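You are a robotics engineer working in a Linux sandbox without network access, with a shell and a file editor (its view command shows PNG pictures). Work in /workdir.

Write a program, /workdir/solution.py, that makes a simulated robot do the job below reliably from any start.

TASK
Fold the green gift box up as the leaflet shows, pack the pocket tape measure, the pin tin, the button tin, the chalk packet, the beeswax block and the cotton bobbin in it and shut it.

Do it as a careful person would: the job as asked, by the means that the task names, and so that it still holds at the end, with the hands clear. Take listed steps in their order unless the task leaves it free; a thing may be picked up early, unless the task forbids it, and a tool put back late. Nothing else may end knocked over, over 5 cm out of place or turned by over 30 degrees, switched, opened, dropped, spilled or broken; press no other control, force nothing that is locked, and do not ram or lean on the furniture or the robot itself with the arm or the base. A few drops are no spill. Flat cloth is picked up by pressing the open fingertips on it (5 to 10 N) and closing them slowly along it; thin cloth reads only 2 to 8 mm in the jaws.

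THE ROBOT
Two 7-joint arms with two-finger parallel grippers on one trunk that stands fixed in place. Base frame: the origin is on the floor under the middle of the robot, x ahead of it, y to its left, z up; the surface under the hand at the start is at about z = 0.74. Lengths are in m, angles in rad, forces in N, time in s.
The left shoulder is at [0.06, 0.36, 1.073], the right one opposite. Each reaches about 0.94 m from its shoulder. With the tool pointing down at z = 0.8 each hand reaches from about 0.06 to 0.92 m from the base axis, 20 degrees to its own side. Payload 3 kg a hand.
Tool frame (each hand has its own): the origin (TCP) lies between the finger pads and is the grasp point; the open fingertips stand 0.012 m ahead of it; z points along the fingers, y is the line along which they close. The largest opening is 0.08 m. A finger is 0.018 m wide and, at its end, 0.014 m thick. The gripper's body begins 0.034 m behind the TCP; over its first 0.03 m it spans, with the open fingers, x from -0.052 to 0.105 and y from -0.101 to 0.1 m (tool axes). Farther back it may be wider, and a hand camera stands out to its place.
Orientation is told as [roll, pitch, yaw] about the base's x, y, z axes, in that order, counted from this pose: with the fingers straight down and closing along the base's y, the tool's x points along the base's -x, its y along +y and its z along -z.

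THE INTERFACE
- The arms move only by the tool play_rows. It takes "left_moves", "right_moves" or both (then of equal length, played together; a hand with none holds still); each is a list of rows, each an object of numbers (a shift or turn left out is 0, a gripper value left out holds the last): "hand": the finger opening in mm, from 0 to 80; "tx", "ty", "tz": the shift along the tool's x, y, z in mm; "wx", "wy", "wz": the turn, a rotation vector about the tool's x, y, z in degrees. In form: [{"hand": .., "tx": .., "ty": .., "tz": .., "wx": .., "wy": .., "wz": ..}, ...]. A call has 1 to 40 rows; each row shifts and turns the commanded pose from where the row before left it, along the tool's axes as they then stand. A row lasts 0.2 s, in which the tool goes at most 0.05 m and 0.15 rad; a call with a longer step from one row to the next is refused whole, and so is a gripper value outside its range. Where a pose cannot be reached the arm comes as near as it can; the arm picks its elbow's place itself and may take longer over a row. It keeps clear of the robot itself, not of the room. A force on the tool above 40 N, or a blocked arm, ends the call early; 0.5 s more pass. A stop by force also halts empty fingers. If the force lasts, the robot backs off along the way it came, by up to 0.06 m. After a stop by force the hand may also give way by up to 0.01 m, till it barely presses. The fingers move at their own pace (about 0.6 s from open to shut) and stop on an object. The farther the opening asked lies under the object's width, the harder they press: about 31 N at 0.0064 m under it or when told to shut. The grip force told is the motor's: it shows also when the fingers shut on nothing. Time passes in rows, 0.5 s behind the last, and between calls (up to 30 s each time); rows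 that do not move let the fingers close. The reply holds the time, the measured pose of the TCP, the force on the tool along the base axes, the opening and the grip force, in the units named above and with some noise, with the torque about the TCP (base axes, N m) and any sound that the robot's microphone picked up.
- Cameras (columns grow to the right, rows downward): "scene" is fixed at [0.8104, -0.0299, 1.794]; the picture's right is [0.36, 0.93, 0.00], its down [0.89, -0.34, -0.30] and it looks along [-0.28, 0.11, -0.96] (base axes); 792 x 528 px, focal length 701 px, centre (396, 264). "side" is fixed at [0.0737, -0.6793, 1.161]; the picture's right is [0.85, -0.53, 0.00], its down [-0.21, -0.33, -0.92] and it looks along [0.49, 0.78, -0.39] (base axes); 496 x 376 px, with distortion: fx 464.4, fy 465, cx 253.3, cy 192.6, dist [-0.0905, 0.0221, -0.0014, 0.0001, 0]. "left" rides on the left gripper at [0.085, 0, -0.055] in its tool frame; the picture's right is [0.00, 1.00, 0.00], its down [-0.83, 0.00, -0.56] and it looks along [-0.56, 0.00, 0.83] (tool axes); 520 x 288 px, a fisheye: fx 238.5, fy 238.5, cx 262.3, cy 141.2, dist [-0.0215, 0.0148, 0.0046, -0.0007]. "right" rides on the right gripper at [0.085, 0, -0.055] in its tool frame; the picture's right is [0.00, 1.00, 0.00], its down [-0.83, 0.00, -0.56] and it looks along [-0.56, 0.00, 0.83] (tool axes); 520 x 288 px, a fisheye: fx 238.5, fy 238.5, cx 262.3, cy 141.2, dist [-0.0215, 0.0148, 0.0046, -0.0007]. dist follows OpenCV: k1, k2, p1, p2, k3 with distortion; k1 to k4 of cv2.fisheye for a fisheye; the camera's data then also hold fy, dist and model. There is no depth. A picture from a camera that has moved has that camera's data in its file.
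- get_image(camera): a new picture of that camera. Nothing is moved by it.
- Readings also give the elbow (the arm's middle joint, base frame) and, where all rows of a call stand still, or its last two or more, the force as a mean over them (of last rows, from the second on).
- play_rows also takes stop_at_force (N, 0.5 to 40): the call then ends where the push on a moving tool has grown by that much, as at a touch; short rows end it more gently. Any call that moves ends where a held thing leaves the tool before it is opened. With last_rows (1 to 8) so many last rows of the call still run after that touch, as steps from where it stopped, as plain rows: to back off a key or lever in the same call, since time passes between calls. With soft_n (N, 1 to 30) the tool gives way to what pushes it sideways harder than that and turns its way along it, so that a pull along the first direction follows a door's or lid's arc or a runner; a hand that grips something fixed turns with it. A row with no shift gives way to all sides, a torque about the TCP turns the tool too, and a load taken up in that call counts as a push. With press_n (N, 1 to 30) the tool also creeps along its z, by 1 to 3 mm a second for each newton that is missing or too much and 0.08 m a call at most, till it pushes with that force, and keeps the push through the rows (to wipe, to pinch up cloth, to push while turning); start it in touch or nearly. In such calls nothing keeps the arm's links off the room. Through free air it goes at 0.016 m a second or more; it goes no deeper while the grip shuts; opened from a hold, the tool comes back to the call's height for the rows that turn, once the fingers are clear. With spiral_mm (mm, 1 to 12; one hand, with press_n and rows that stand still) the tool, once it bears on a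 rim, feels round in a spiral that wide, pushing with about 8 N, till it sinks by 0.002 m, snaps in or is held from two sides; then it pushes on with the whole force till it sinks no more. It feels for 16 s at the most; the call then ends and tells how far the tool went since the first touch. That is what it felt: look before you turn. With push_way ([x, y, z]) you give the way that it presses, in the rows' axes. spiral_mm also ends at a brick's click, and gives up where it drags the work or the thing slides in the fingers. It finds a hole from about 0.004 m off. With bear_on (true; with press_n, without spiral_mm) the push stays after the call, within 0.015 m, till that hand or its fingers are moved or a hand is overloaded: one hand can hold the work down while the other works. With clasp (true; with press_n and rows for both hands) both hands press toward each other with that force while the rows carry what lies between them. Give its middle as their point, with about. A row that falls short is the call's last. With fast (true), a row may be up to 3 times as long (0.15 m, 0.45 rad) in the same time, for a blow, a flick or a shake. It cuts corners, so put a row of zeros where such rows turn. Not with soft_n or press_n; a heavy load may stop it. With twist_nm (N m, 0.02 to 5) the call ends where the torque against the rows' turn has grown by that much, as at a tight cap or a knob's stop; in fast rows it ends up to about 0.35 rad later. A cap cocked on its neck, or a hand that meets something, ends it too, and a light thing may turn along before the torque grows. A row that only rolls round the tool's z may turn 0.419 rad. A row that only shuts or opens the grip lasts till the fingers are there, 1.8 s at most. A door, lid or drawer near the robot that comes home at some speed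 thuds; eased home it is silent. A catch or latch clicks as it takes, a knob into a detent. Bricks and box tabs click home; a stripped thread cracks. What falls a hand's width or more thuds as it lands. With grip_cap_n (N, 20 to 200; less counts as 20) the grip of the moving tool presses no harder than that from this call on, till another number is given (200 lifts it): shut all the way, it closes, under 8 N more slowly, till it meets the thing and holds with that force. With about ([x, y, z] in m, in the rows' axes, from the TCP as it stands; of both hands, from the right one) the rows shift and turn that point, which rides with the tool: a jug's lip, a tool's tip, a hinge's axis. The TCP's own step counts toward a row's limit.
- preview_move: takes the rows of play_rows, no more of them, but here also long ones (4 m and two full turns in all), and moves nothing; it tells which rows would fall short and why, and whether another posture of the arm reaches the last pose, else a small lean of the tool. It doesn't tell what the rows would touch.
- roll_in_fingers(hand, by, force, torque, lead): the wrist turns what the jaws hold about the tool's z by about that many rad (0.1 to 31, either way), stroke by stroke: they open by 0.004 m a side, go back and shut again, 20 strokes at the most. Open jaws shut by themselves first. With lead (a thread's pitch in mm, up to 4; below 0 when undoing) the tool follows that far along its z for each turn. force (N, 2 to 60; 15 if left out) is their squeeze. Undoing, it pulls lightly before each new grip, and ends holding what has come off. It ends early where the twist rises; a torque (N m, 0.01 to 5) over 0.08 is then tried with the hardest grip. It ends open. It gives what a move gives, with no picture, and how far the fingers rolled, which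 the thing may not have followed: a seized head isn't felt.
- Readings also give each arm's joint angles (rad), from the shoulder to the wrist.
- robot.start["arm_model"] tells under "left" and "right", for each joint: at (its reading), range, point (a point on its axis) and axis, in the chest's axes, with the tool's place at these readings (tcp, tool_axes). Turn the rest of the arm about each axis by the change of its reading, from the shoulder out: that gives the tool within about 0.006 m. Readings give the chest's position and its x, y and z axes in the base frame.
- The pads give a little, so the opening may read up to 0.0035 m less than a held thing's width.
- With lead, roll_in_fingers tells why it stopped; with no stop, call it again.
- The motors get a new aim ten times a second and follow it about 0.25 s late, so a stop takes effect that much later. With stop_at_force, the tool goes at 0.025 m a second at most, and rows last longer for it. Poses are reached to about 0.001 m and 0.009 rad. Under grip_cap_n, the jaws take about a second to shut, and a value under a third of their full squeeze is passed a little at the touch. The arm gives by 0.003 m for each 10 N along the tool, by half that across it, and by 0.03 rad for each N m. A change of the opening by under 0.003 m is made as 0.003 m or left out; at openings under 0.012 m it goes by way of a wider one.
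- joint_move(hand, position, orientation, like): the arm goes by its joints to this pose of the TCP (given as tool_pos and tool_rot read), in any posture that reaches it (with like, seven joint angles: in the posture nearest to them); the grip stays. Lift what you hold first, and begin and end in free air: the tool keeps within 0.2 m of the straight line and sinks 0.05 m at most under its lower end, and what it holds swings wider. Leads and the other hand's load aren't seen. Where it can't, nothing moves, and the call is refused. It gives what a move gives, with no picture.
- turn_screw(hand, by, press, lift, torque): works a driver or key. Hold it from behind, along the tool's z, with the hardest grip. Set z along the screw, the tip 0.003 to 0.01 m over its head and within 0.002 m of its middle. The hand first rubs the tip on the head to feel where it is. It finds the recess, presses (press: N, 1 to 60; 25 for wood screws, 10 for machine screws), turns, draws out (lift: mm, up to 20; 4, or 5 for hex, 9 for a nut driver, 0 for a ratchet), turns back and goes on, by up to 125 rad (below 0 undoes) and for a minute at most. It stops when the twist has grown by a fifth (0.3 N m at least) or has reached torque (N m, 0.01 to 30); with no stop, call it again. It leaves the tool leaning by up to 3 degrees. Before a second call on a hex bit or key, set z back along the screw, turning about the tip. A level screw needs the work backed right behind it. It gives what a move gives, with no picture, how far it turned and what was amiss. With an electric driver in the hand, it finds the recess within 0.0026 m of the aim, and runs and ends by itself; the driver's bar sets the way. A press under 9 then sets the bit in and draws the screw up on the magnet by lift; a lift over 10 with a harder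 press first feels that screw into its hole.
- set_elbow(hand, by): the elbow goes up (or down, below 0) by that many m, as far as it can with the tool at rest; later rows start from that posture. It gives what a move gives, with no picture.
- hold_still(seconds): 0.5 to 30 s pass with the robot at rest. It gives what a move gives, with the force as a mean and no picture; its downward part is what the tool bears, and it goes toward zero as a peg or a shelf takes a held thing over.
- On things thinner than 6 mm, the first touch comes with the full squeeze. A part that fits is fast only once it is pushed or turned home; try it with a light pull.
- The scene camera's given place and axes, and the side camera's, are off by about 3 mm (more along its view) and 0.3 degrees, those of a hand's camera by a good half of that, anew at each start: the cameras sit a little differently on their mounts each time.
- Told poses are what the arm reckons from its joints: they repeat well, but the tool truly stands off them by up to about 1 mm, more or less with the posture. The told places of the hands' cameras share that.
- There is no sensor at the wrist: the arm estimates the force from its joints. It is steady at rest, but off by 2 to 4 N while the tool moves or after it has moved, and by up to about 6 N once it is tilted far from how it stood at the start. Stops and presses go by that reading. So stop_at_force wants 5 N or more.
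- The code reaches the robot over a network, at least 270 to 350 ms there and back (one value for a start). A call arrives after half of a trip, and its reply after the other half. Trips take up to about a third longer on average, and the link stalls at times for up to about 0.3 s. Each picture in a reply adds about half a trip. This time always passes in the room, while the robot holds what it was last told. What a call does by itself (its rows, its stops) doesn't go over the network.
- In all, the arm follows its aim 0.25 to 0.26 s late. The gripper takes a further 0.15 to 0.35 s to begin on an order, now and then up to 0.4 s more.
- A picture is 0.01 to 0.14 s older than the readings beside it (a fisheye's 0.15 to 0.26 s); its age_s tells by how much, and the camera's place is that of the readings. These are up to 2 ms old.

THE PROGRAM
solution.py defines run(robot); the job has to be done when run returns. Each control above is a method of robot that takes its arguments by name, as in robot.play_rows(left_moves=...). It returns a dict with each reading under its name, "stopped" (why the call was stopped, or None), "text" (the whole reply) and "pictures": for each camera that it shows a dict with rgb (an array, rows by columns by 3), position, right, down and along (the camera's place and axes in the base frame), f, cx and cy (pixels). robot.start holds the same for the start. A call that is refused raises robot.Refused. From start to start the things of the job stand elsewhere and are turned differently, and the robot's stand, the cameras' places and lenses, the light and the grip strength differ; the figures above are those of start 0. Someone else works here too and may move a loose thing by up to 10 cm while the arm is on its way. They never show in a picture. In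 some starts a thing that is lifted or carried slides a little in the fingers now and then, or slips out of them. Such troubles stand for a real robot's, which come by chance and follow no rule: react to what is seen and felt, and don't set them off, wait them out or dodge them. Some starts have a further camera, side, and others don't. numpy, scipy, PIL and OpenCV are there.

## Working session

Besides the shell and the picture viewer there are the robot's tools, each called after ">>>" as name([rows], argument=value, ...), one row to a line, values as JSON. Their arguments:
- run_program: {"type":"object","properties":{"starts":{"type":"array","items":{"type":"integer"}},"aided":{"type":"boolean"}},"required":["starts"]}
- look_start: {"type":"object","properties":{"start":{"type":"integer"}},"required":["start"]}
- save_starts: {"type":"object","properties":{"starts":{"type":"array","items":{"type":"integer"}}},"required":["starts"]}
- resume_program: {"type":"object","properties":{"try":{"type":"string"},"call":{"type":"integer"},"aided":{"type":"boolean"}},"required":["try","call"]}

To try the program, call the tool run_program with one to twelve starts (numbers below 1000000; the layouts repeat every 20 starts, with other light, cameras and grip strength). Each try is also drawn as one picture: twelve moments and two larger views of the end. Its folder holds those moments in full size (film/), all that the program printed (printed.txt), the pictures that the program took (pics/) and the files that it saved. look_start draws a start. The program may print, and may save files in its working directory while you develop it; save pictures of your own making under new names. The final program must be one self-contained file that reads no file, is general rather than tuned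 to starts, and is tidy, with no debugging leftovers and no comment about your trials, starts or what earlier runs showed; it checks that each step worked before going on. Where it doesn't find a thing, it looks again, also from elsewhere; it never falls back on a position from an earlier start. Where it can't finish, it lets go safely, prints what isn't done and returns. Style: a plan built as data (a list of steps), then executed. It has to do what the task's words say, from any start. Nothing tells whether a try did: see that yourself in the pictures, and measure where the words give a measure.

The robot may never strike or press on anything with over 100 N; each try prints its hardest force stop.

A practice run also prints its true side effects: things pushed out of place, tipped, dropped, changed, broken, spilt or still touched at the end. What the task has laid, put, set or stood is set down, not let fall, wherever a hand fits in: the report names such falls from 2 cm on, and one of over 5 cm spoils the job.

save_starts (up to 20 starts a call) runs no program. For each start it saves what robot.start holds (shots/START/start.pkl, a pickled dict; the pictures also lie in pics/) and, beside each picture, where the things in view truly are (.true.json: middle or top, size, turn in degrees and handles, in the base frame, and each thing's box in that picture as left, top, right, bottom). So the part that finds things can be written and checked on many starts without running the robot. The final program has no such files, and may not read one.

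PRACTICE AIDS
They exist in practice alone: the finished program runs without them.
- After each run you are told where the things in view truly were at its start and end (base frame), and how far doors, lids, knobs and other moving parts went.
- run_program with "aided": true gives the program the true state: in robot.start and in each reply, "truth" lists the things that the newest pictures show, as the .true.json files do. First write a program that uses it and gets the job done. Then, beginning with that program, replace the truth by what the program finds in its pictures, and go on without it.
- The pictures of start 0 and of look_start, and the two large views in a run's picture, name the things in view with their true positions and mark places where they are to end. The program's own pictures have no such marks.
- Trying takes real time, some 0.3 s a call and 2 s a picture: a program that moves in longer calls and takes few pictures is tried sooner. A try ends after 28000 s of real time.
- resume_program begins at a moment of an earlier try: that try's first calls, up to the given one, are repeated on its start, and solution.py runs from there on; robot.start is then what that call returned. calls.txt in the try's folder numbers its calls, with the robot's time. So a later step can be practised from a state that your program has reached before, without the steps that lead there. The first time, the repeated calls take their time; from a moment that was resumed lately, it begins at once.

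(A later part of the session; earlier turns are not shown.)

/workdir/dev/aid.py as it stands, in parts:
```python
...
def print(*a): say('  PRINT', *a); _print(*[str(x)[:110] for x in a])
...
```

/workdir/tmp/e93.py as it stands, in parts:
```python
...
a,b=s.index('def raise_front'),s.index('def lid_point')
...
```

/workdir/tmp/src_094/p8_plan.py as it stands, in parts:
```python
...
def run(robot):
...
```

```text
pack the chalk packet: stopped in row 1 (right hand): the force on the tool passed its limit at 40 N (the readings are from after the stop); the commanded pose is now the measured one
The box is folded, packed and shut.

start 549: the program ran to its end; ended at 973 s after 399 calls; force stops 0; side effects: none; picture: runs/095_start549/film.png
truly, at the start (base frame, m): green gift box middle [0.563, 0.165, 0.741], turned 25.0 degrees; pocket tape measure middle [0.691, -0.119, 0.749], turned -133.0 degrees; green gift box inside top [0.562, 0.166, 0.743], turned 25.0 degrees; pin tin middle [0.457, -0.047, 0.748], turned 125.0 degrees; button tin middle [0.612, -0.179, 0.749], turned 175.0 degrees; chalk packet middle [0.463, -0.325, 0.748], turned -7.0 degrees; beeswax block middle [0.49, -0.18, 0.749], turned 165.0 degrees; cotton bobbin middle [0.816, -0.227, 0.749], turned -116.0 degrees; green gift box left side middle [0.457, 0.116, 0.741], turned to 0.0 degrees (shut 90.0, open 0.0); green gift box left back ear middle [0.413, 0.213, 0.741], turned to 0.0 degrees (shut 90.0, open 0.0); green gift box back wall middle [0.519, 0.262, 0.741], turned to -0.0 degrees (shut 90.0, open 0.0); green gift box left front ear middle [0.502, 0.018, 0.741], turned to -0.0 degrees (shut 90.0, open 0.0); green gift box front wall middle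 [0.608, 0.068, 0.741], turned to -0.0 degrees (shut 90.0, open 0.0); green gift box wall top middle [0.62, 0.042, 0.741], turned to -0.0 degrees (shut 90.0, open 0.0); green gift box inner wall middle [0.631, 0.017, 0.741], turned to -0.0 degrees (shut 90.0, open 0.0); green gift box right side middle [0.669, 0.213, 0.741], turned to 0.0 degrees (shut 90.0, open 0.0)
truly, at the end (base frame, m): green gift box middle [0.489, 0.124, 0.741], turned -1.0 degrees; pocket tape measure middle [0.438, 0.098, 0.752], turned -136.0 degrees; green gift box inside top [0.489, 0.125, 0.743], turned -1.0 degrees; pin tin middle [0.433, 0.164, 0.751], turned 89.0 degrees; button tin middle [0.543, 0.09, 0.752], turned 173.0 degrees; chalk packet middle [0.547, 0.16, 0.751], turned 89.0 degrees; beeswax block middle [0.49, 0.165, 0.752], turned -91.0 degrees; cotton bobbin middle [0.49, 0.104, 0.752], turned -122.0 degrees; green gift box wall top middle [0.488, 0.045, 0.792], turned to 85.1 degrees (shut 90.0, open 0.0); green gift box front wall middle [0.488, 0.042, 0.767], turned to 89.4 degrees (shut 90.0, open 0.0); green gift box lid flap middle [0.488, 0.053, 0.77], turned to 87.2 degrees (shut 90.0, open 0.0); green gift box inner wall middle [0.488, 0.049, 0.767], turned to 94.1 degrees (shut 90.0, open 0.0); green gift box right front ear middle [0.55, 0.044, 0.767], turned to 89.6 degrees (shut 90.0, open 0.0); green gift box left front ear middle [0.425, 0.046, 0.767], turned to 89.6 degrees (shut 90.0, open 0.0); green gift box lid middle [0.489, 0.131, 0.791], turned to 92.5 degrees (shut 90.0, open 0.0); green gift box left lid wing middle [0.405, 0.129, 0.772], turned to 98.4 degrees (shut 90.0, open 0.0)
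truly, parts that move: green gift box left side turns from 90 (shut) to 0 (open) degrees: 0 at the start, 0 to 140.5 on the way, 89.3 at the end; green gift box left back ear turns from 90 (shut) to 0 (open) degrees: 0 at the start, -9.4 to 144 on the way, 89.4 at the end; green gift box back wall turns from 90 (shut) to 0 (open) degrees: -0 at the start, -0.4 to 90.5 on the way, 87.7 at the end; green gift box left front ear turns from 90 (shut) to 0 (open) degrees: -0 at the start, -9.2 to 139.3 on the way, 89.6 at the end; green gift box front wall turns from 90 (shut) to 0 (open) degrees: -0 at the start, -0 to 93 on the way, 89.4 at the end; green gift box wall top turns from 90 (shut) to 0 (open) degrees: -0 at the start, -0 to 97 on the way, 85.1 at the end; green gift box inner wall turns from 90 (shut) to 0 (open) degrees: -0 at the start, -0 to 101.7 on the way, 94.1 at the end; green gift box right side turns from 90 (shut) to 0 (open) degrees: 0 at the start, 0 to 138.2 on the way, 89.3 at the end
The box is folded, packed and shut.

start 550: the program ran to its end; ended at 973 s after 396 calls; force stops 0; side effects: none; picture: runs/095_start550/film.png
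truly, at the start (base frame, m): green gift box middle [0.541, 0.23, 0.741], turned -50.0 degrees; pocket tape measure middle [0.407, -0.094, 0.749], turned -110.0 degrees; green gift box inside top [0.542, 0.231, 0.743], turned -50.0 degrees; pin tin middle [0.464, -0.187, 0.748], turned -94.0 degrees; button tin middle [0.603, -0.043, 0.749], turned -29.0 degrees; chalk packet middle [0.648, 0.033, 0.748], turned 9.0 degrees; beeswax block middle [0.53, -0.216, 0.749], turned -94.0 degrees; cotton bobbin middle [0.616, -0.239, 0.749], turned -122.0 degrees; green gift box back wall middle [0.623, 0.298, 0.741], turned to -0.0 degrees (shut 90.0, open 0.0); green gift box right back ear middle [0.697, 0.208, 0.741], turned to 0.0 degrees (shut 90.0, open 0.0); green gift box right side middle [0.615, 0.14, 0.741], turned to 0.0 degrees (shut 90.0, open 0.0); green gift box lid middle [0.701, 0.363, 0.741], turned to 0.0 degrees (shut 90.0, open 0.0); green gift box left back ear middle [0.549, 0.388, 0.741], turned to 0.0 degrees (shut 90.0, open 0.0); green gift box right lid wing middle [0.772, 0.283, 0.741], turned to 0.0 degrees (shut 90.0, open 0.0); green gift box left side middle [0.466, 0.32, 0.741], turned to 0.0 degrees (shut 90.0, open 0.0); green gift box front wall middle [0.458, 0.162, 0.741], turned to -0.0 degrees (shut 90.0, open 0.0)
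truly, at the end (base frame, m): green gift box middle [0.44, 0.132, 0.741], turned -6.0 degrees; pocket tape measure middle [0.387, 0.108, 0.752], turned -105.0 degrees; green gift box inside top [0.44, 0.134, 0.743], turned -6.0 degrees; pin tin middle [0.387, 0.175, 0.751], turned -96.0 degrees; button tin middle [0.49, 0.094, 0.752], turned -33.0 degrees; chalk packet middle [0.5, 0.162, 0.751], turned 84.0 degrees; beeswax block middle [0.444, 0.172, 0.752], turned -96.0 degrees; cotton bobbin middle [0.44, 0.111, 0.752], turned -121.0 degrees; green gift box wall top middle [0.431, 0.054, 0.792], turned to 82.8 degrees (shut 90.0, open 0.0); green gift box front wall middle [0.431, 0.051, 0.767], turned to 89.5 degrees (shut 90.0, open 0.0); green gift box inner wall middle [0.431, 0.058, 0.768], turned to 96.3 degrees (shut 90.0, open 0.0); green gift box lid flap middle [0.432, 0.063, 0.767], turned to 85.7 degrees (shut 90.0, open 0.0); green gift box right front ear middle [0.493, 0.048, 0.767], turned to 89.6 degrees (shut 90.0, open 0.0); green gift box left front ear middle [0.369, 0.061, 0.767], turned to 89.6 degrees (shut 90.0, open 0.0); green gift box lid middle [0.44, 0.139, 0.789], turned to 94.0 degrees (shut 90.0, open 0.0); green gift box left lid wing middle [0.356, 0.146, 0.77], turned to 97.4 degrees (shut 90.0, open 0.0)
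truly, parts that move: green gift box back wall turns from 90 (shut) to 0 (open) degrees: -0 at the start, -0.5 to 90.5 on the way, 87.6 at the end; green gift box right back ear turns from 90 (shut) to 0 (open) degrees: 0 at the start, -6.7 to 144 on the way, 89.6 at the end; green gift box right side turns from 90 (shut) to 0 (open) degrees: 0 at the start, 0 to 139.3 on the way, 89.5 at the end; green gift box lid turns from 90 (shut) to 0 (open) degrees: 0 at the start, 0 to 94 on the way, 94 at the end; green gift box left back ear turns from 90 (shut) to 0 (open) degrees: 0 at the start, -9.8 to 143 on the way, 89.6 at the end; green gift box right lid wing turns from 90 (shut) to 0 (open) degrees: 0 at the start, 0 to 154.7 on the way, 90.5 at the end; green gift box left side turns from 90 (shut) to 0 (open) degrees: 0 at the start, -0.1 to 140.7 on the way, 89.5 at the end; green gift box front wall turns from 90 (shut) to 0 (open) degrees: -0 at the start, -0 to 92.5 on the way, 89.5 at the end
The box is folded, packed and shut.

start 551: the program ran to its end; ended at 941 s after 364 calls; force stops 0; side effects: none; picture: runs/095_start551/film.png
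truly, at the start (base frame, m): green gift box middle [0.501, 0.095, 0.741], turned 2.0 degrees; pocket tape measure middle [0.587, -0.342, 0.749], turned -22.0 degrees; green gift box inside top [0.501, 0.097, 0.743], turned 2.0 degrees; pin tin middle [0.53, -0.19, 0.748], turned 149.0 degrees; button tin middle [0.464, -0.265, 0.749], turned -102.0 degrees; chalk packet middle [0.452, -0.161, 0.748], turned 87.0 degrees; beeswax block middle [0.666, -0.098, 0.749], turned 93.0 degrees; cotton bobbin middle [0.708, -0.276, 0.749], turned 39.0 degrees; green gift box right side middle [0.618, 0.099, 0.741], turned to 0.0 degrees (shut 90.0, open 0.0); leaflet middle [0.896, 0.062, 0.873], turned -76.0 degrees; green gift box right back ear middle [0.614, 0.205, 0.741], turned to 0.0 degrees (shut 90.0, open 0.0); green gift box right front ear middle [0.621, -0.008, 0.741], turned to -0.0 degrees (shut 90.0, open 0.0); green gift box back wall middle [0.497, 0.202, 0.741], turned to -0.0 degrees (shut 90.0, open 0.0); green gift box right lid wing middle [0.6, 0.31, 0.741], turned to 0.0 degrees (shut 90.0, open 0.0); green gift box front wall middle [0.504, -0.011, 0.741], turned to -0.0 degrees (shut 90.0, open 0.0); green gift box wall top middle [0.505, -0.04, 0.741], turned to -0.0 degrees (shut 90.0, open 0.0)
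truly, at the end (base frame, m): green gift box middle [0.514, 0.085, 0.741], turned -1.0 degrees; pocket tape measure middle [0.46, 0.058, 0.752], turned -21.0 degrees; green gift box inside top [0.514, 0.086, 0.743], turned -1.0 degrees; pin tin middle [0.457, 0.125, 0.751], turned -92.0 degrees; button tin middle [0.565, 0.051, 0.752], turned -100.0 degrees; chalk packet middle [0.569, 0.121, 0.751], turned 88.0 degrees; beeswax block middle [0.513, 0.124, 0.752], turned 89.0 degrees; cotton bobbin middle [0.513, 0.064, 0.752], turned 35.0 degrees; green gift box wall top middle [0.512, 0.006, 0.792], turned to 84.0 degrees (shut 90.0, open 0.0); green gift box front wall middle [0.512, 0.003, 0.767], turned to 89.5 degrees (shut 90.0, open 0.0); green gift box inner wall middle [0.512, 0.01, 0.768], turned to 95.2 degrees (shut 90.0, open 0.0); green gift box lid flap middle [0.512, 0.015, 0.766], turned to 85.5 degrees (shut 90.0, open 0.0); green gift box right front ear middle [0.574, 0.005, 0.767], turned to 89.6 degrees (shut 90.0, open 0.0); green gift box left front ear middle [0.45, 0.008, 0.767], turned to 89.6 degrees (shut 90.0, open 0.0); green gift box lid middle [0.514, 0.092, 0.789], turned to 94.2 degrees (shut 90.0, open 0.0); green gift box left lid wing middle [0.429, 0.091, 0.77], turned to 97.9 degrees (shut 90.0, open 0.0)
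truly, parts that move: green gift box right side turns from 90 (shut) to 0 (open) degrees: 0 at the start, 0 to 140.6 on the way, 89.6 at the end; green gift box right back ear turns from 90 (shut) to 0 (open) degrees: 0 at the start, -9.5 to 143.1 on the way, 89.6 at the end; green gift box right front ear turns from 90 (shut) to 0 (open) degrees: -0 at the start, -9.3 to 137.9 on the way, 89.6 at the end; green gift box back wall turns from 90 (shut) to 0 (open) degrees: -0 at the start, -0.5 to 90.5 on the way, 87.6 at the end; green gift box right lid wing turns from 90 (shut) to 0 (open) degrees: 0 at the start, 0 to 154.4 on the way, 90.6 at the end; green gift box front wall turns from 90 (shut) to 0 (open) degrees: -0 at the start, -0 to 92 on the way, 89.5 at the end; green gift box wall top turns from 90 (shut) to 0 (open) degrees: -0 at the start, -0 to 97 on the way, 84 at the end; green gift box lid flap turns from 90 (shut) to 0 (open) degrees: 0 at the start, 0 to 99.5 on the way, 85.5 at the end
The box is folded, packed and shut.

start 554: the program ran to its end; ended at 974 s after 384 calls; force stops 0; side effects: none; picture: runs/095_start554/film.png
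truly, at the start (base frame, m): green gift box middle [0.477, 0.194, 0.741], turned 17.0 degrees; pocket tape measure middle [0.49, -0.076, 0.749], turned 9.0 degrees; green gift box inside top [0.476, 0.196, 0.743], turned 17.0 degrees; pin tin middle [0.363, -0.185, 0.748], turned -119.0 degrees; button tin middle [0.372, -0.08, 0.749], turned -42.0 degrees; chalk packet middle [0.455, -0.274, 0.748], turned 79.0 degrees; beeswax block middle [0.541, -0.203, 0.749], turned -65.0 degrees; cotton bobbin middle [0.578, -0.102, 0.749], turned -93.0 degrees; green gift box right front ear middle [0.619, 0.126, 0.741], turned to -0.0 degrees (shut 90.0, open 0.0); leaflet middle [0.814, 0.26, 0.873], turned -100.0 degrees; green gift box right side middle [0.588, 0.228, 0.741], turned to 0.0 degrees (shut 90.0, open 0.0); green gift box front wall middle [0.508, 0.092, 0.741], turned to -0.0 degrees (shut 90.0, open 0.0); green gift box wall top middle [0.516, 0.065, 0.741], turned to -0.0 degrees (shut 90.0, open 0.0); green gift box inner wall middle [0.524, 0.038, 0.741], turned to -0.0 degrees (shut 90.0, open 0.0); green gift box right back ear middle [0.557, 0.33, 0.741], turned to 0.0 degrees (shut 90.0, open 0.0); green gift box back wall middle [0.445, 0.296, 0.741], turned to -0.0 degrees (shut 90.0, open 0.0)
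truly, at the end (base frame, m): green gift box middle [0.442, 0.156, 0.741], turned 0.0 degrees; pocket tape measure middle [0.391, 0.127, 0.752], turned 10.0 degrees; green gift box inside top [0.442, 0.158, 0.743], turned 0.0 degrees; pin tin middle [0.383, 0.192, 0.751], turned -89.0 degrees; button tin middle [0.496, 0.125, 0.752], turned -44.0 degrees; chalk packet middle [0.497, 0.194, 0.751], turned 91.0 degrees; beeswax block middle [0.44, 0.198, 0.752], turned -90.0 degrees; cotton bobbin middle [0.443, 0.134, 0.752], turned -99.0 degrees; green gift box wall top middle [0.443, 0.078, 0.792], turned to 82.0 degrees (shut 90.0, open 0.0); green gift box front wall middle [0.443, 0.074, 0.767], turned to 89.5 degrees (shut 90.0, open 0.0); green gift box inner wall middle [0.442, 0.081, 0.768], turned to 97.1 degrees (shut 90.0, open 0.0); green gift box lid flap middle [0.442, 0.086, 0.766], turned to 85.5 degrees (shut 90.0, open 0.0); green gift box right front ear middle [0.505, 0.078, 0.767], turned to 89.6 degrees (shut 90.0, open 0.0); green gift box left front ear middle [0.38, 0.077, 0.767], turned to 89.6 degrees (shut 90.0, open 0.0); green gift box lid middle [0.442, 0.163, 0.789], turned to 94.3 degrees (shut 90.0, open 0.0); green gift box left lid wing middle [0.357, 0.16, 0.77], turned to 96.7 degrees (shut 90.0, open 0.0)
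truly, parts that move: green gift box right front ear turns from 90 (shut) to 0 (open) degrees: -0 at the start, -7.8 to 138.2 on the way, 89.6 at the end; green gift box right side turns from 90 (shut) to 0 (open) degrees: 0 at the start, 0 to 139.9 on the way, 89.5 at the end; green gift box front wall turns from 90 (shut) to 0 (open) degrees: -0 at the start, -0 to 93.3 on the way, 89.5 at the end; green gift box wall top turns from 90 (shut) to 0 (open) degrees: -0 at the start, -0 to 96.8 on the way, 82 at the end; green gift box inner wall turns from 90 (shut) to 0 (open) degrees: -0 at the start, -0 to 102.3 on the way, 97.1 at the end; green gift box right back ear turns from 90 (shut) to 0 (open) degrees: 0 at the start, -8 to 144.1 on the way, 89.4 at the end; green gift box back wall turns from 90 (shut) to 0 (open) degrees: -0 at the start, -6.2 to 90.5 on the way, 87.6 at the end; green gift box lid turns from 90 (shut) to 0 (open) degrees: 0 at the start, 0 to 94.3 on the way, 94.3 at the end
The box is folded, packed and shut.

start 557: the program ran to its end; ended at 1050 s after 427 calls; force stops 0; side effects: none; picture: runs/095_start557/film.png
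truly, at the start (base frame, m): green gift box middle [0.465, 0.271, 0.741], turned -9.0 degrees; pocket tape measure middle [0.713, -0.114, 0.749], turned -101.0 degrees; green gift box inside top [0.465, 0.272, 0.743], turned -9.0 degrees; pin tin middle [0.597, 0.062, 0.748], turned -83.0 degrees; button tin middle [0.535, -0.146, 0.749], turned -107.0 degrees; chalk packet middle [0.636, -0.05, 0.748], turned -146.0 degrees; beeswax block middle [0.721, 0.155, 0.749], turned -69.0 degrees; cotton bobbin middle [0.683, 0.023, 0.749], turned 108.0 degrees; green gift box back wall middle [0.481, 0.376, 0.741], turned to -0.0 degrees (shut 90.0, open 0.0); green gift box right back ear middle [0.596, 0.358, 0.741], turned to 0.0 degrees (shut 90.0, open 0.0); green gift box left back ear middle [0.366, 0.393, 0.741], turned to 0.0 degrees (shut 90.0, open 0.0); green gift box lid middle [0.496, 0.477, 0.741], turned to 0.0 degrees (shut 90.0, open 0.0); green gift box right side middle [0.58, 0.253, 0.741], turned to 0.0 degrees (shut 90.0, open 0.0); green gift box left side middle [0.349, 0.288, 0.741], turned to -0.0 degrees (shut 90.0, open 0.0); green gift box right lid wing middle [0.602, 0.464, 0.741], turned to 0.0 degrees (shut 90.0, open 0.0); green gift box left lid wing middle [0.391, 0.496, 0.741], turned to 0.0 degrees (shut 90.0, open 0.0)
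truly, at the end (base frame, m): green gift box middle [0.439, 0.129, 0.741], turned -2.0 degrees; pocket tape measure middle [0.387, 0.102, 0.752], turned -101.0 degrees; green gift box inside top [0.439, 0.131, 0.743], turned -2.0 degrees; pin tin middle [0.384, 0.169, 0.751], turned -92.0 degrees; button tin middle [0.493, 0.094, 0.752], turned -119.0 degrees; chalk packet middle [0.498, 0.163, 0.751], turned -92.0 degrees; beeswax block middle [0.443, 0.171, 0.752], turned -92.0 degrees; cotton bobbin middle [0.439, 0.11, 0.752], turned 109.0 degrees; green gift box wall top middle [0.436, 0.051, 0.792], turned to 81.4 degrees (shut 90.0, open 0.0); green gift box front wall middle [0.436, 0.048, 0.767], turned to 89.5 degrees (shut 90.0, open 0.0); green gift box inner wall middle [0.436, 0.055, 0.768], turned to 97.7 degrees (shut 90.0, open 0.0); green gift box lid flap middle [0.437, 0.059, 0.768], turned to 86.4 degrees (shut 90.0, open 0.0); green gift box right front ear middle [0.499, 0.049, 0.767], turned to 89.6 degrees (shut 90.0, open 0.0); green gift box left front ear middle [0.374, 0.054, 0.767], turned to 89.6 degrees (shut 90.0, open 0.0); green gift box lid middle [0.44, 0.136, 0.79], turned to 93.3 degrees (shut 90.0, open 0.0); green gift box right lid wing middle [0.526, 0.13, 0.771], turned to 90.5 degrees (shut 90.0, open 0.0)
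truly, parts that move: green gift box back wall turns from 90 (shut) to 0 (open) degrees: -0 at the start, -0.5 to 90.5 on the way, 87.7 at the end; green gift box right back ear turns from 90 (shut) to 0 (open) degrees: 0 at the start, -5.1 to 146.5 on the way, 89.5 at the end; green gift box left back ear turns from 90 (shut) to 0 (open) degrees: 0 at the start, -8.8 to 142.4 on the way, 89.4 at the end; green gift box lid turns from 90 (shut) to 0 (open) degrees: 0 at the start, 0 to 93.3 on the way, 93.3 at the end; green gift box right side turns from 90 (shut) to 0 (open) degrees: 0 at the start, 0 to 138 on the way, 89.4 at the end; green gift box left side turns from 90 (shut) to 0 (open) degrees: -0 at the start, -0 to 140.2 on the way, 89.4 at the end; green gift box right lid wing turns from 90 (shut) to 0 (open) degrees: 0 at the start, 0 to 154.4 on the way, 90.5 at the end; green gift box left lid wing turns from 90 (shut) to 0 (open) degrees: 0 at the start, 0 to 171 on the way, 100.4 at the end
pack the beeswax block: stopped in row 6 (right hand): the held thing left the tool; the commanded pose is now the measured one
The box is folded, packed and shut.

start 559: the program ran to its end; ended at 915 s after 363 calls; force stops 0; side effects: none; picture: runs/095_start559/film.png
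truly, at the start (base frame, m): green gift box middle [0.464, 0.167, 0.741], turned 8.0 degrees; pocket tape measure middle [0.726, -0.172, 0.749], turned 46.0 degrees; green gift box inside top [0.463, 0.169, 0.743], turned 8.0 degrees; pin tin middle [0.515, -0.174, 0.748], turned 45.0 degrees; button tin middle [0.433, -0.128, 0.749], turned -39.0 degrees; chalk packet middle [0.51, -0.272, 0.748], turned 18.0 degrees; beeswax block middle [0.638, -0.265, 0.749], turned 69.0 degrees; cotton bobbin middle [0.624, -0.06, 0.749], turned 124.0 degrees; green gift box right side middle [0.579, 0.183, 0.741], turned to 0.0 degrees (shut 90.0, open 0.0); green gift box right front ear middle [0.594, 0.076, 0.741], turned to -0.0 degrees (shut 90.0, open 0.0); green gift box right back ear middle [0.564, 0.288, 0.741], turned to 0.0 degrees (shut 90.0, open 0.0); green gift box front wall middle [0.478, 0.061, 0.741], turned to -0.0 degrees (shut 90.0, open 0.0); green gift box back wall middle [0.449, 0.273, 0.741], turned to -0.0 degrees (shut 90.0, open 0.0); green gift box wall top middle [0.482, 0.033, 0.741], turned to -0.0 degrees (shut 90.0, open 0.0); green gift box inner wall middle [0.486, 0.006, 0.741], turned to -0.0 degrees (shut 90.0, open 0.0); green gift box left side middle [0.348, 0.151, 0.741], turned to -0.0 degrees (shut 90.0, open 0.0)
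truly, at the end (base frame, m): green gift box middle [0.471, 0.163, 0.741], turned 9.0 degrees; pocket tape measure middle [0.424, 0.126, 0.752], turned 43.0 degrees; green gift box inside top [0.471, 0.165, 0.743], turned 9.0 degrees; pin tin middle [0.408, 0.191, 0.751], turned 99.0 degrees; button tin middle [0.53, 0.141, 0.752], turned -39.0 degrees; chalk packet middle [0.52, 0.209, 0.751], turned 99.0 degrees; beeswax block middle [0.463, 0.203, 0.752], turned 98.0 degrees; cotton bobbin middle [0.475, 0.143, 0.752], turned 124.0 degrees; green gift box wall top middle [0.483, 0.085, 0.792], turned to 88.7 degrees (shut 90.0, open 0.0); green gift box front wall middle [0.483, 0.082, 0.767], turned to 89.4 degrees (shut 90.0, open 0.0); green gift box inner wall middle [0.482, 0.089, 0.767], turned to 90.5 degrees (shut 90.0, open 0.0); green gift box lid flap middle [0.482, 0.093, 0.767], turned to 85.8 degrees (shut 90.0, open 0.0); green gift box right front ear middle [0.545, 0.095, 0.767], turned to 89.6 degrees (shut 90.0, open 0.0); green gift box left front ear middle [0.421, 0.076, 0.767], turned to 89.6 degrees (shut 90.0, open 0.0); green gift box lid middle [0.47, 0.17, 0.789], turned to 93.9 degrees (shut 90.0, open 0.0); green gift box left lid wing middle [0.387, 0.155, 0.77], turned to 98.0 degrees (shut 90.0, open 0.0)
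truly, parts that move: green gift box right side turns from 90 (shut) to 0 (open) degrees: 0 at the start, 0 to 139.8 on the way, 89.5 at the end; green gift box right front ear turns from 90 (shut) to 0 (open) degrees: -0 at the start, -7.6 to 140.7 on the way, 89.6 at the end; green gift box right back ear turns from 90 (shut) to 0 (open) degrees: 0 at the start, -7.8 to 145.5 on the way, 89.5 at the end; green gift box front wall turns from 90 (shut) to 0 (open) degrees: -0 at the start, -0 to 92.2 on the way, 89.4 at the end; green gift box back wall turns from 90 (shut) to 0 (open) degrees: -0 at the start, -0.4 to 90.5 on the way, 87.6 at the end; green gift box wall top turns from 90 (shut) to 0 (open) degrees: -0 at the start, -0 to 97.1 on the way, 88.7 at the end; green gift box inner wall turns from 90 (shut) to 0 (open) degrees: -0 at the start, -0 to 104.1 on the way, 90.5 at the end; green gift box left side turns from 90 (shut) to 0 (open) degrees: -0 at the start, -0 to 141.3 on the way, 89.9 at the end
The box is folded, packed and shut.
```

```bash
cd /workdir; ls runs/095_start548 runs/095_start548/film; python - <<'E'
from PIL import Image
print(Image.open('runs/095_start548/film.png').size)
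E
grep -n -i "stop" runs/095_start548/calls.txt | cut -c1-260; echo; grep -n -i "stop" runs/095_start557/calls.txt | cut -c1-260; tail -3 runs/095_start548/calls.txt | cut -c1-300
```

```text
runs/095_start548:
calls.txt
film
film.png
pics
printed.txt
solution.py

runs/095_start548/film:
00_0s.png
01_45s.png
02_81s.png
03_117s.png
04_173s.png
05_248s.png
06_321s.png
07_453s.png
08_627s.png
09_774s.png
10_908s.png
11_1046s.png
(1280, 1000)

404 1042.9 s play_rows
405 1045.6 s play_rows
406 1045.9 s get_image
```

View /workdir/runs/095_start548/film.png

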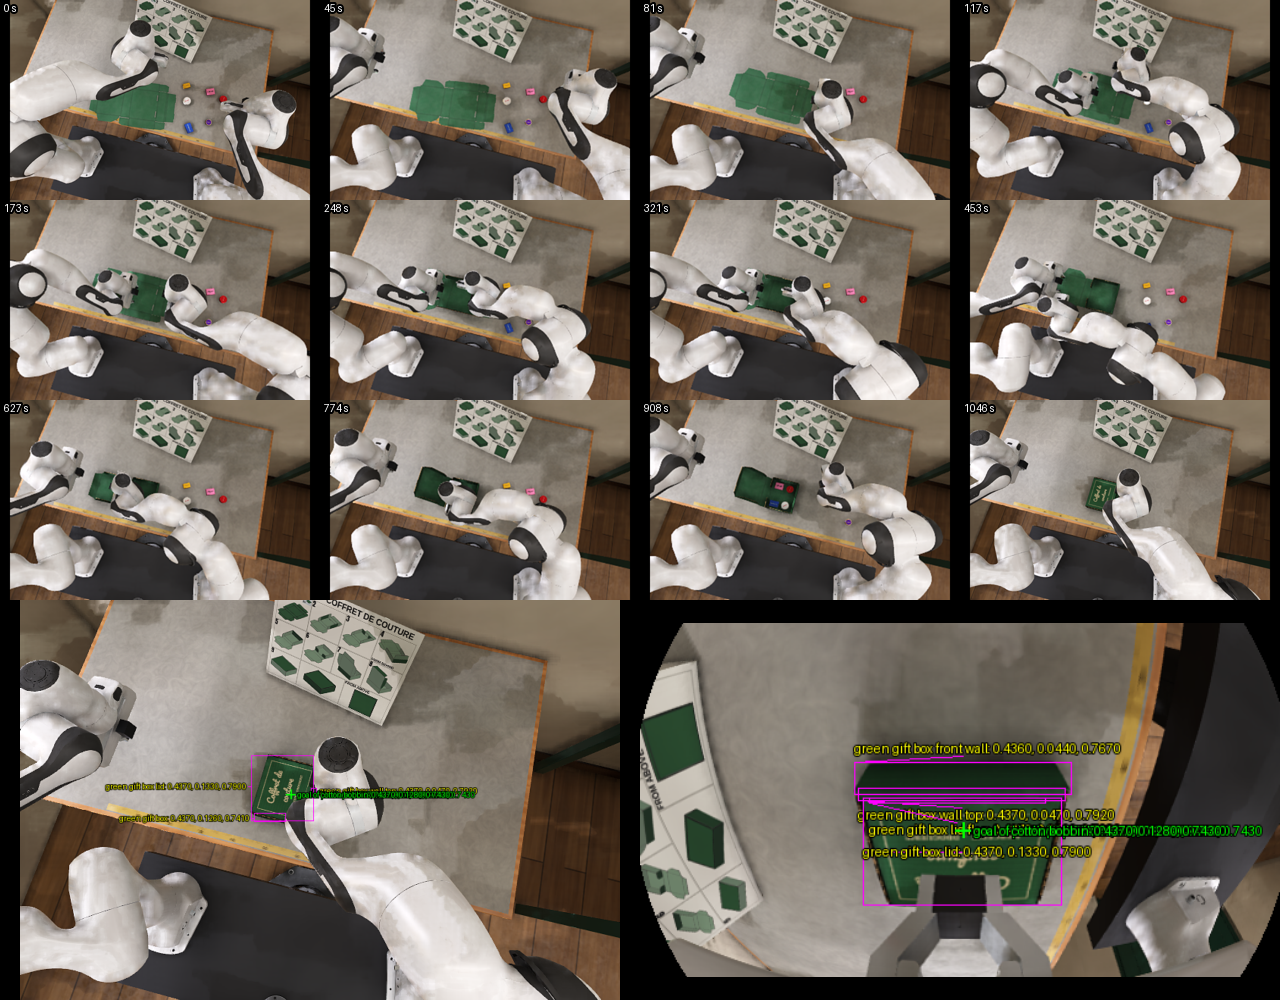

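```bash
cd /workdir; cat > tmp/sheet.py <<'E'
import sys,glob,os,cv2,numpy as np
runs=sorted(glob.glob(f'runs/{sys.argv[1]}_start*/'))
tiles=[]
for r in runs:
    ps=sorted(glob.glob(r+'pics/*_right.png'))
    last=cv2.imread(ps[-1])
    # the last top view before shutting
    cand=[cv2.imread(p) for p in ps[-6:-1]]
    def score(im):
        h=cv2.cvtColor(im,cv2.COLOR_BGR2HSV)
        return ((h[...,1]>120)&((h[...,0]<30)|(h[...,0]>100))&(h[...,2]>70))[30:200,150:370].sum()
    top=max(cand,key=score)
    t=np.hstack([top[20:250,130:390],last[50:280,130:390]])
    cv2.putText(t,r.split('start')[1][:-1],(4,16),0,0.6,(0,255,255),2)
    tiles.append(t)
while len(tiles)%3: tiles.append(np.zeros_like(tiles[0]))
cv2.imwrite('tmp/a.jpg',np.vstack([np.hstack(tiles[i:i+3]) for i in range(0,len(tiles),3)]))
E
python tmp/sheet.py 095; awk '$2>790 && $2<900' runs/095_start548/calls.txt | tr '\n' ';' | cut -c1-1800; ls runs/095_start548/pics | grep png | tail -32 | tr '\n' ' '
```

```text
295 791.6 s play_rows;296 794.1 s play_rows;297 797.5 s play_rows;298 799.3 s play_rows;299 804.1 s play_rows;300 805.5 s play_rows;301 807.3 s play_rows;302 809.0 s play_rows;303 810.3 s play_rows;304 812.8 s play_rows;305 815.2 s play_rows;306 816.9 s play_rows;307 818.7 s play_rows;308 819.1 s get_image;309 826.1 s play_rows;310 826.4 s get_image;311 828.7 s play_rows;312 831.2 s play_rows;313 833.3 s play_rows;314 834.8 s play_rows;315 836.5 s play_rows;316 838.6 s play_rows;317 840.0 s play_rows;318 843.5 s play_rows;319 845.4 s play_rows;320 851.3 s play_rows;321 853.6 s joint_move;322 857.2 s play_rows;323 857.6 s get_image;324 862.0 s play_rows;325 862.5 s get_image;326 865.4 s play_rows;327 865.7 s get_image;328 868.5 s play_rows;329 868.9 s get_image;330 871.2 s play_rows;331 873.7 s play_rows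;332 877.2 s play_rows;333 878.9 s play_rows;334 883.6 s play_rows;335 884.9 s play_rows;336 887.1 s play_rows;337 888.9 s play_rows;338 890.2 s play_rows;339 892.5 s play_rows;340 894.9 s play_rows;341 896.4 s play_rows;342 898.5 s play_rows;343 898.9 s get_image;
220_right.png 228_right.png 239_right.png 246_right.png 254_left.png 265_left.png 275_left.png 282_right.png 287_left.png 303_left.png 308_right.png 310_right.png 325_right.png 327_right.png 342_right.png 344_right.png 359_right.png 361_right.png 374_right.png 377_right.png 379_right.png 381_right.png 395_right.png 397_right.png 410_right.png 412_right.png 425_right.png 428_right.png 442_right.png 444_right.png 446_right.png 461_right.png 
```

View /workdir/tmp/a.jpg

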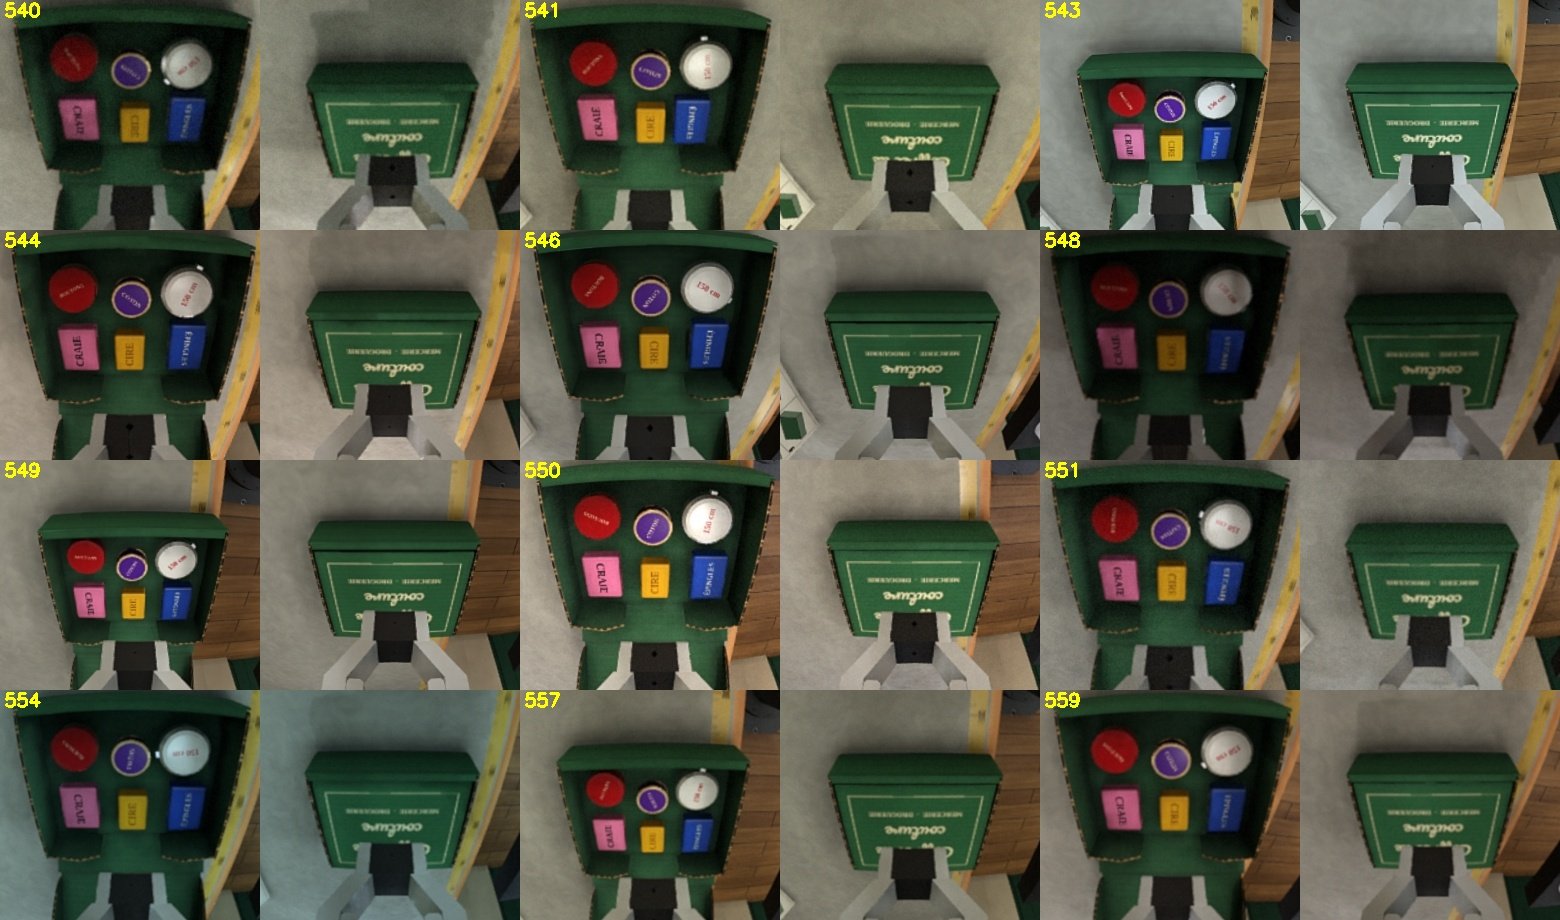

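```bash
cd /workdir; python - <<'E'
import cv2,numpy as np,glob
def sheet(run,names):
    t=[]
    for n in names:
        im=cv2.imread(f'runs/{run}/pics/{n}_right.png'); im=np.clip(im*(1.5 if '548' in run else 1),0,255).astype(np.uint8); cv2.putText(im,f'{run[-3:]} {n}',(60,20),0,0.6,(0,255,255),2); t.append(im)
    return t
t=sheet('095_start548',[359,361,374,377,379,381])
ps=sorted(glob.glob('runs/095_start557/pics/*_right.png'))
print([p.split('/')[-1][:3] for p in ps[-16:]])
t+=sheet('095_start557',[p.split('/')[-1][:3] for p in ps[-12:-6]])
cv2.imwrite('tmp/a.jpg',np.vstack([np.hstack(t[i:i+3]) for i in range(0,12,3)]))
E
```

```text
['384', '398', '400', '402', '404', '406', '408', '410', '421', '433', '435', '448', '451', '465', '467', '482']
```

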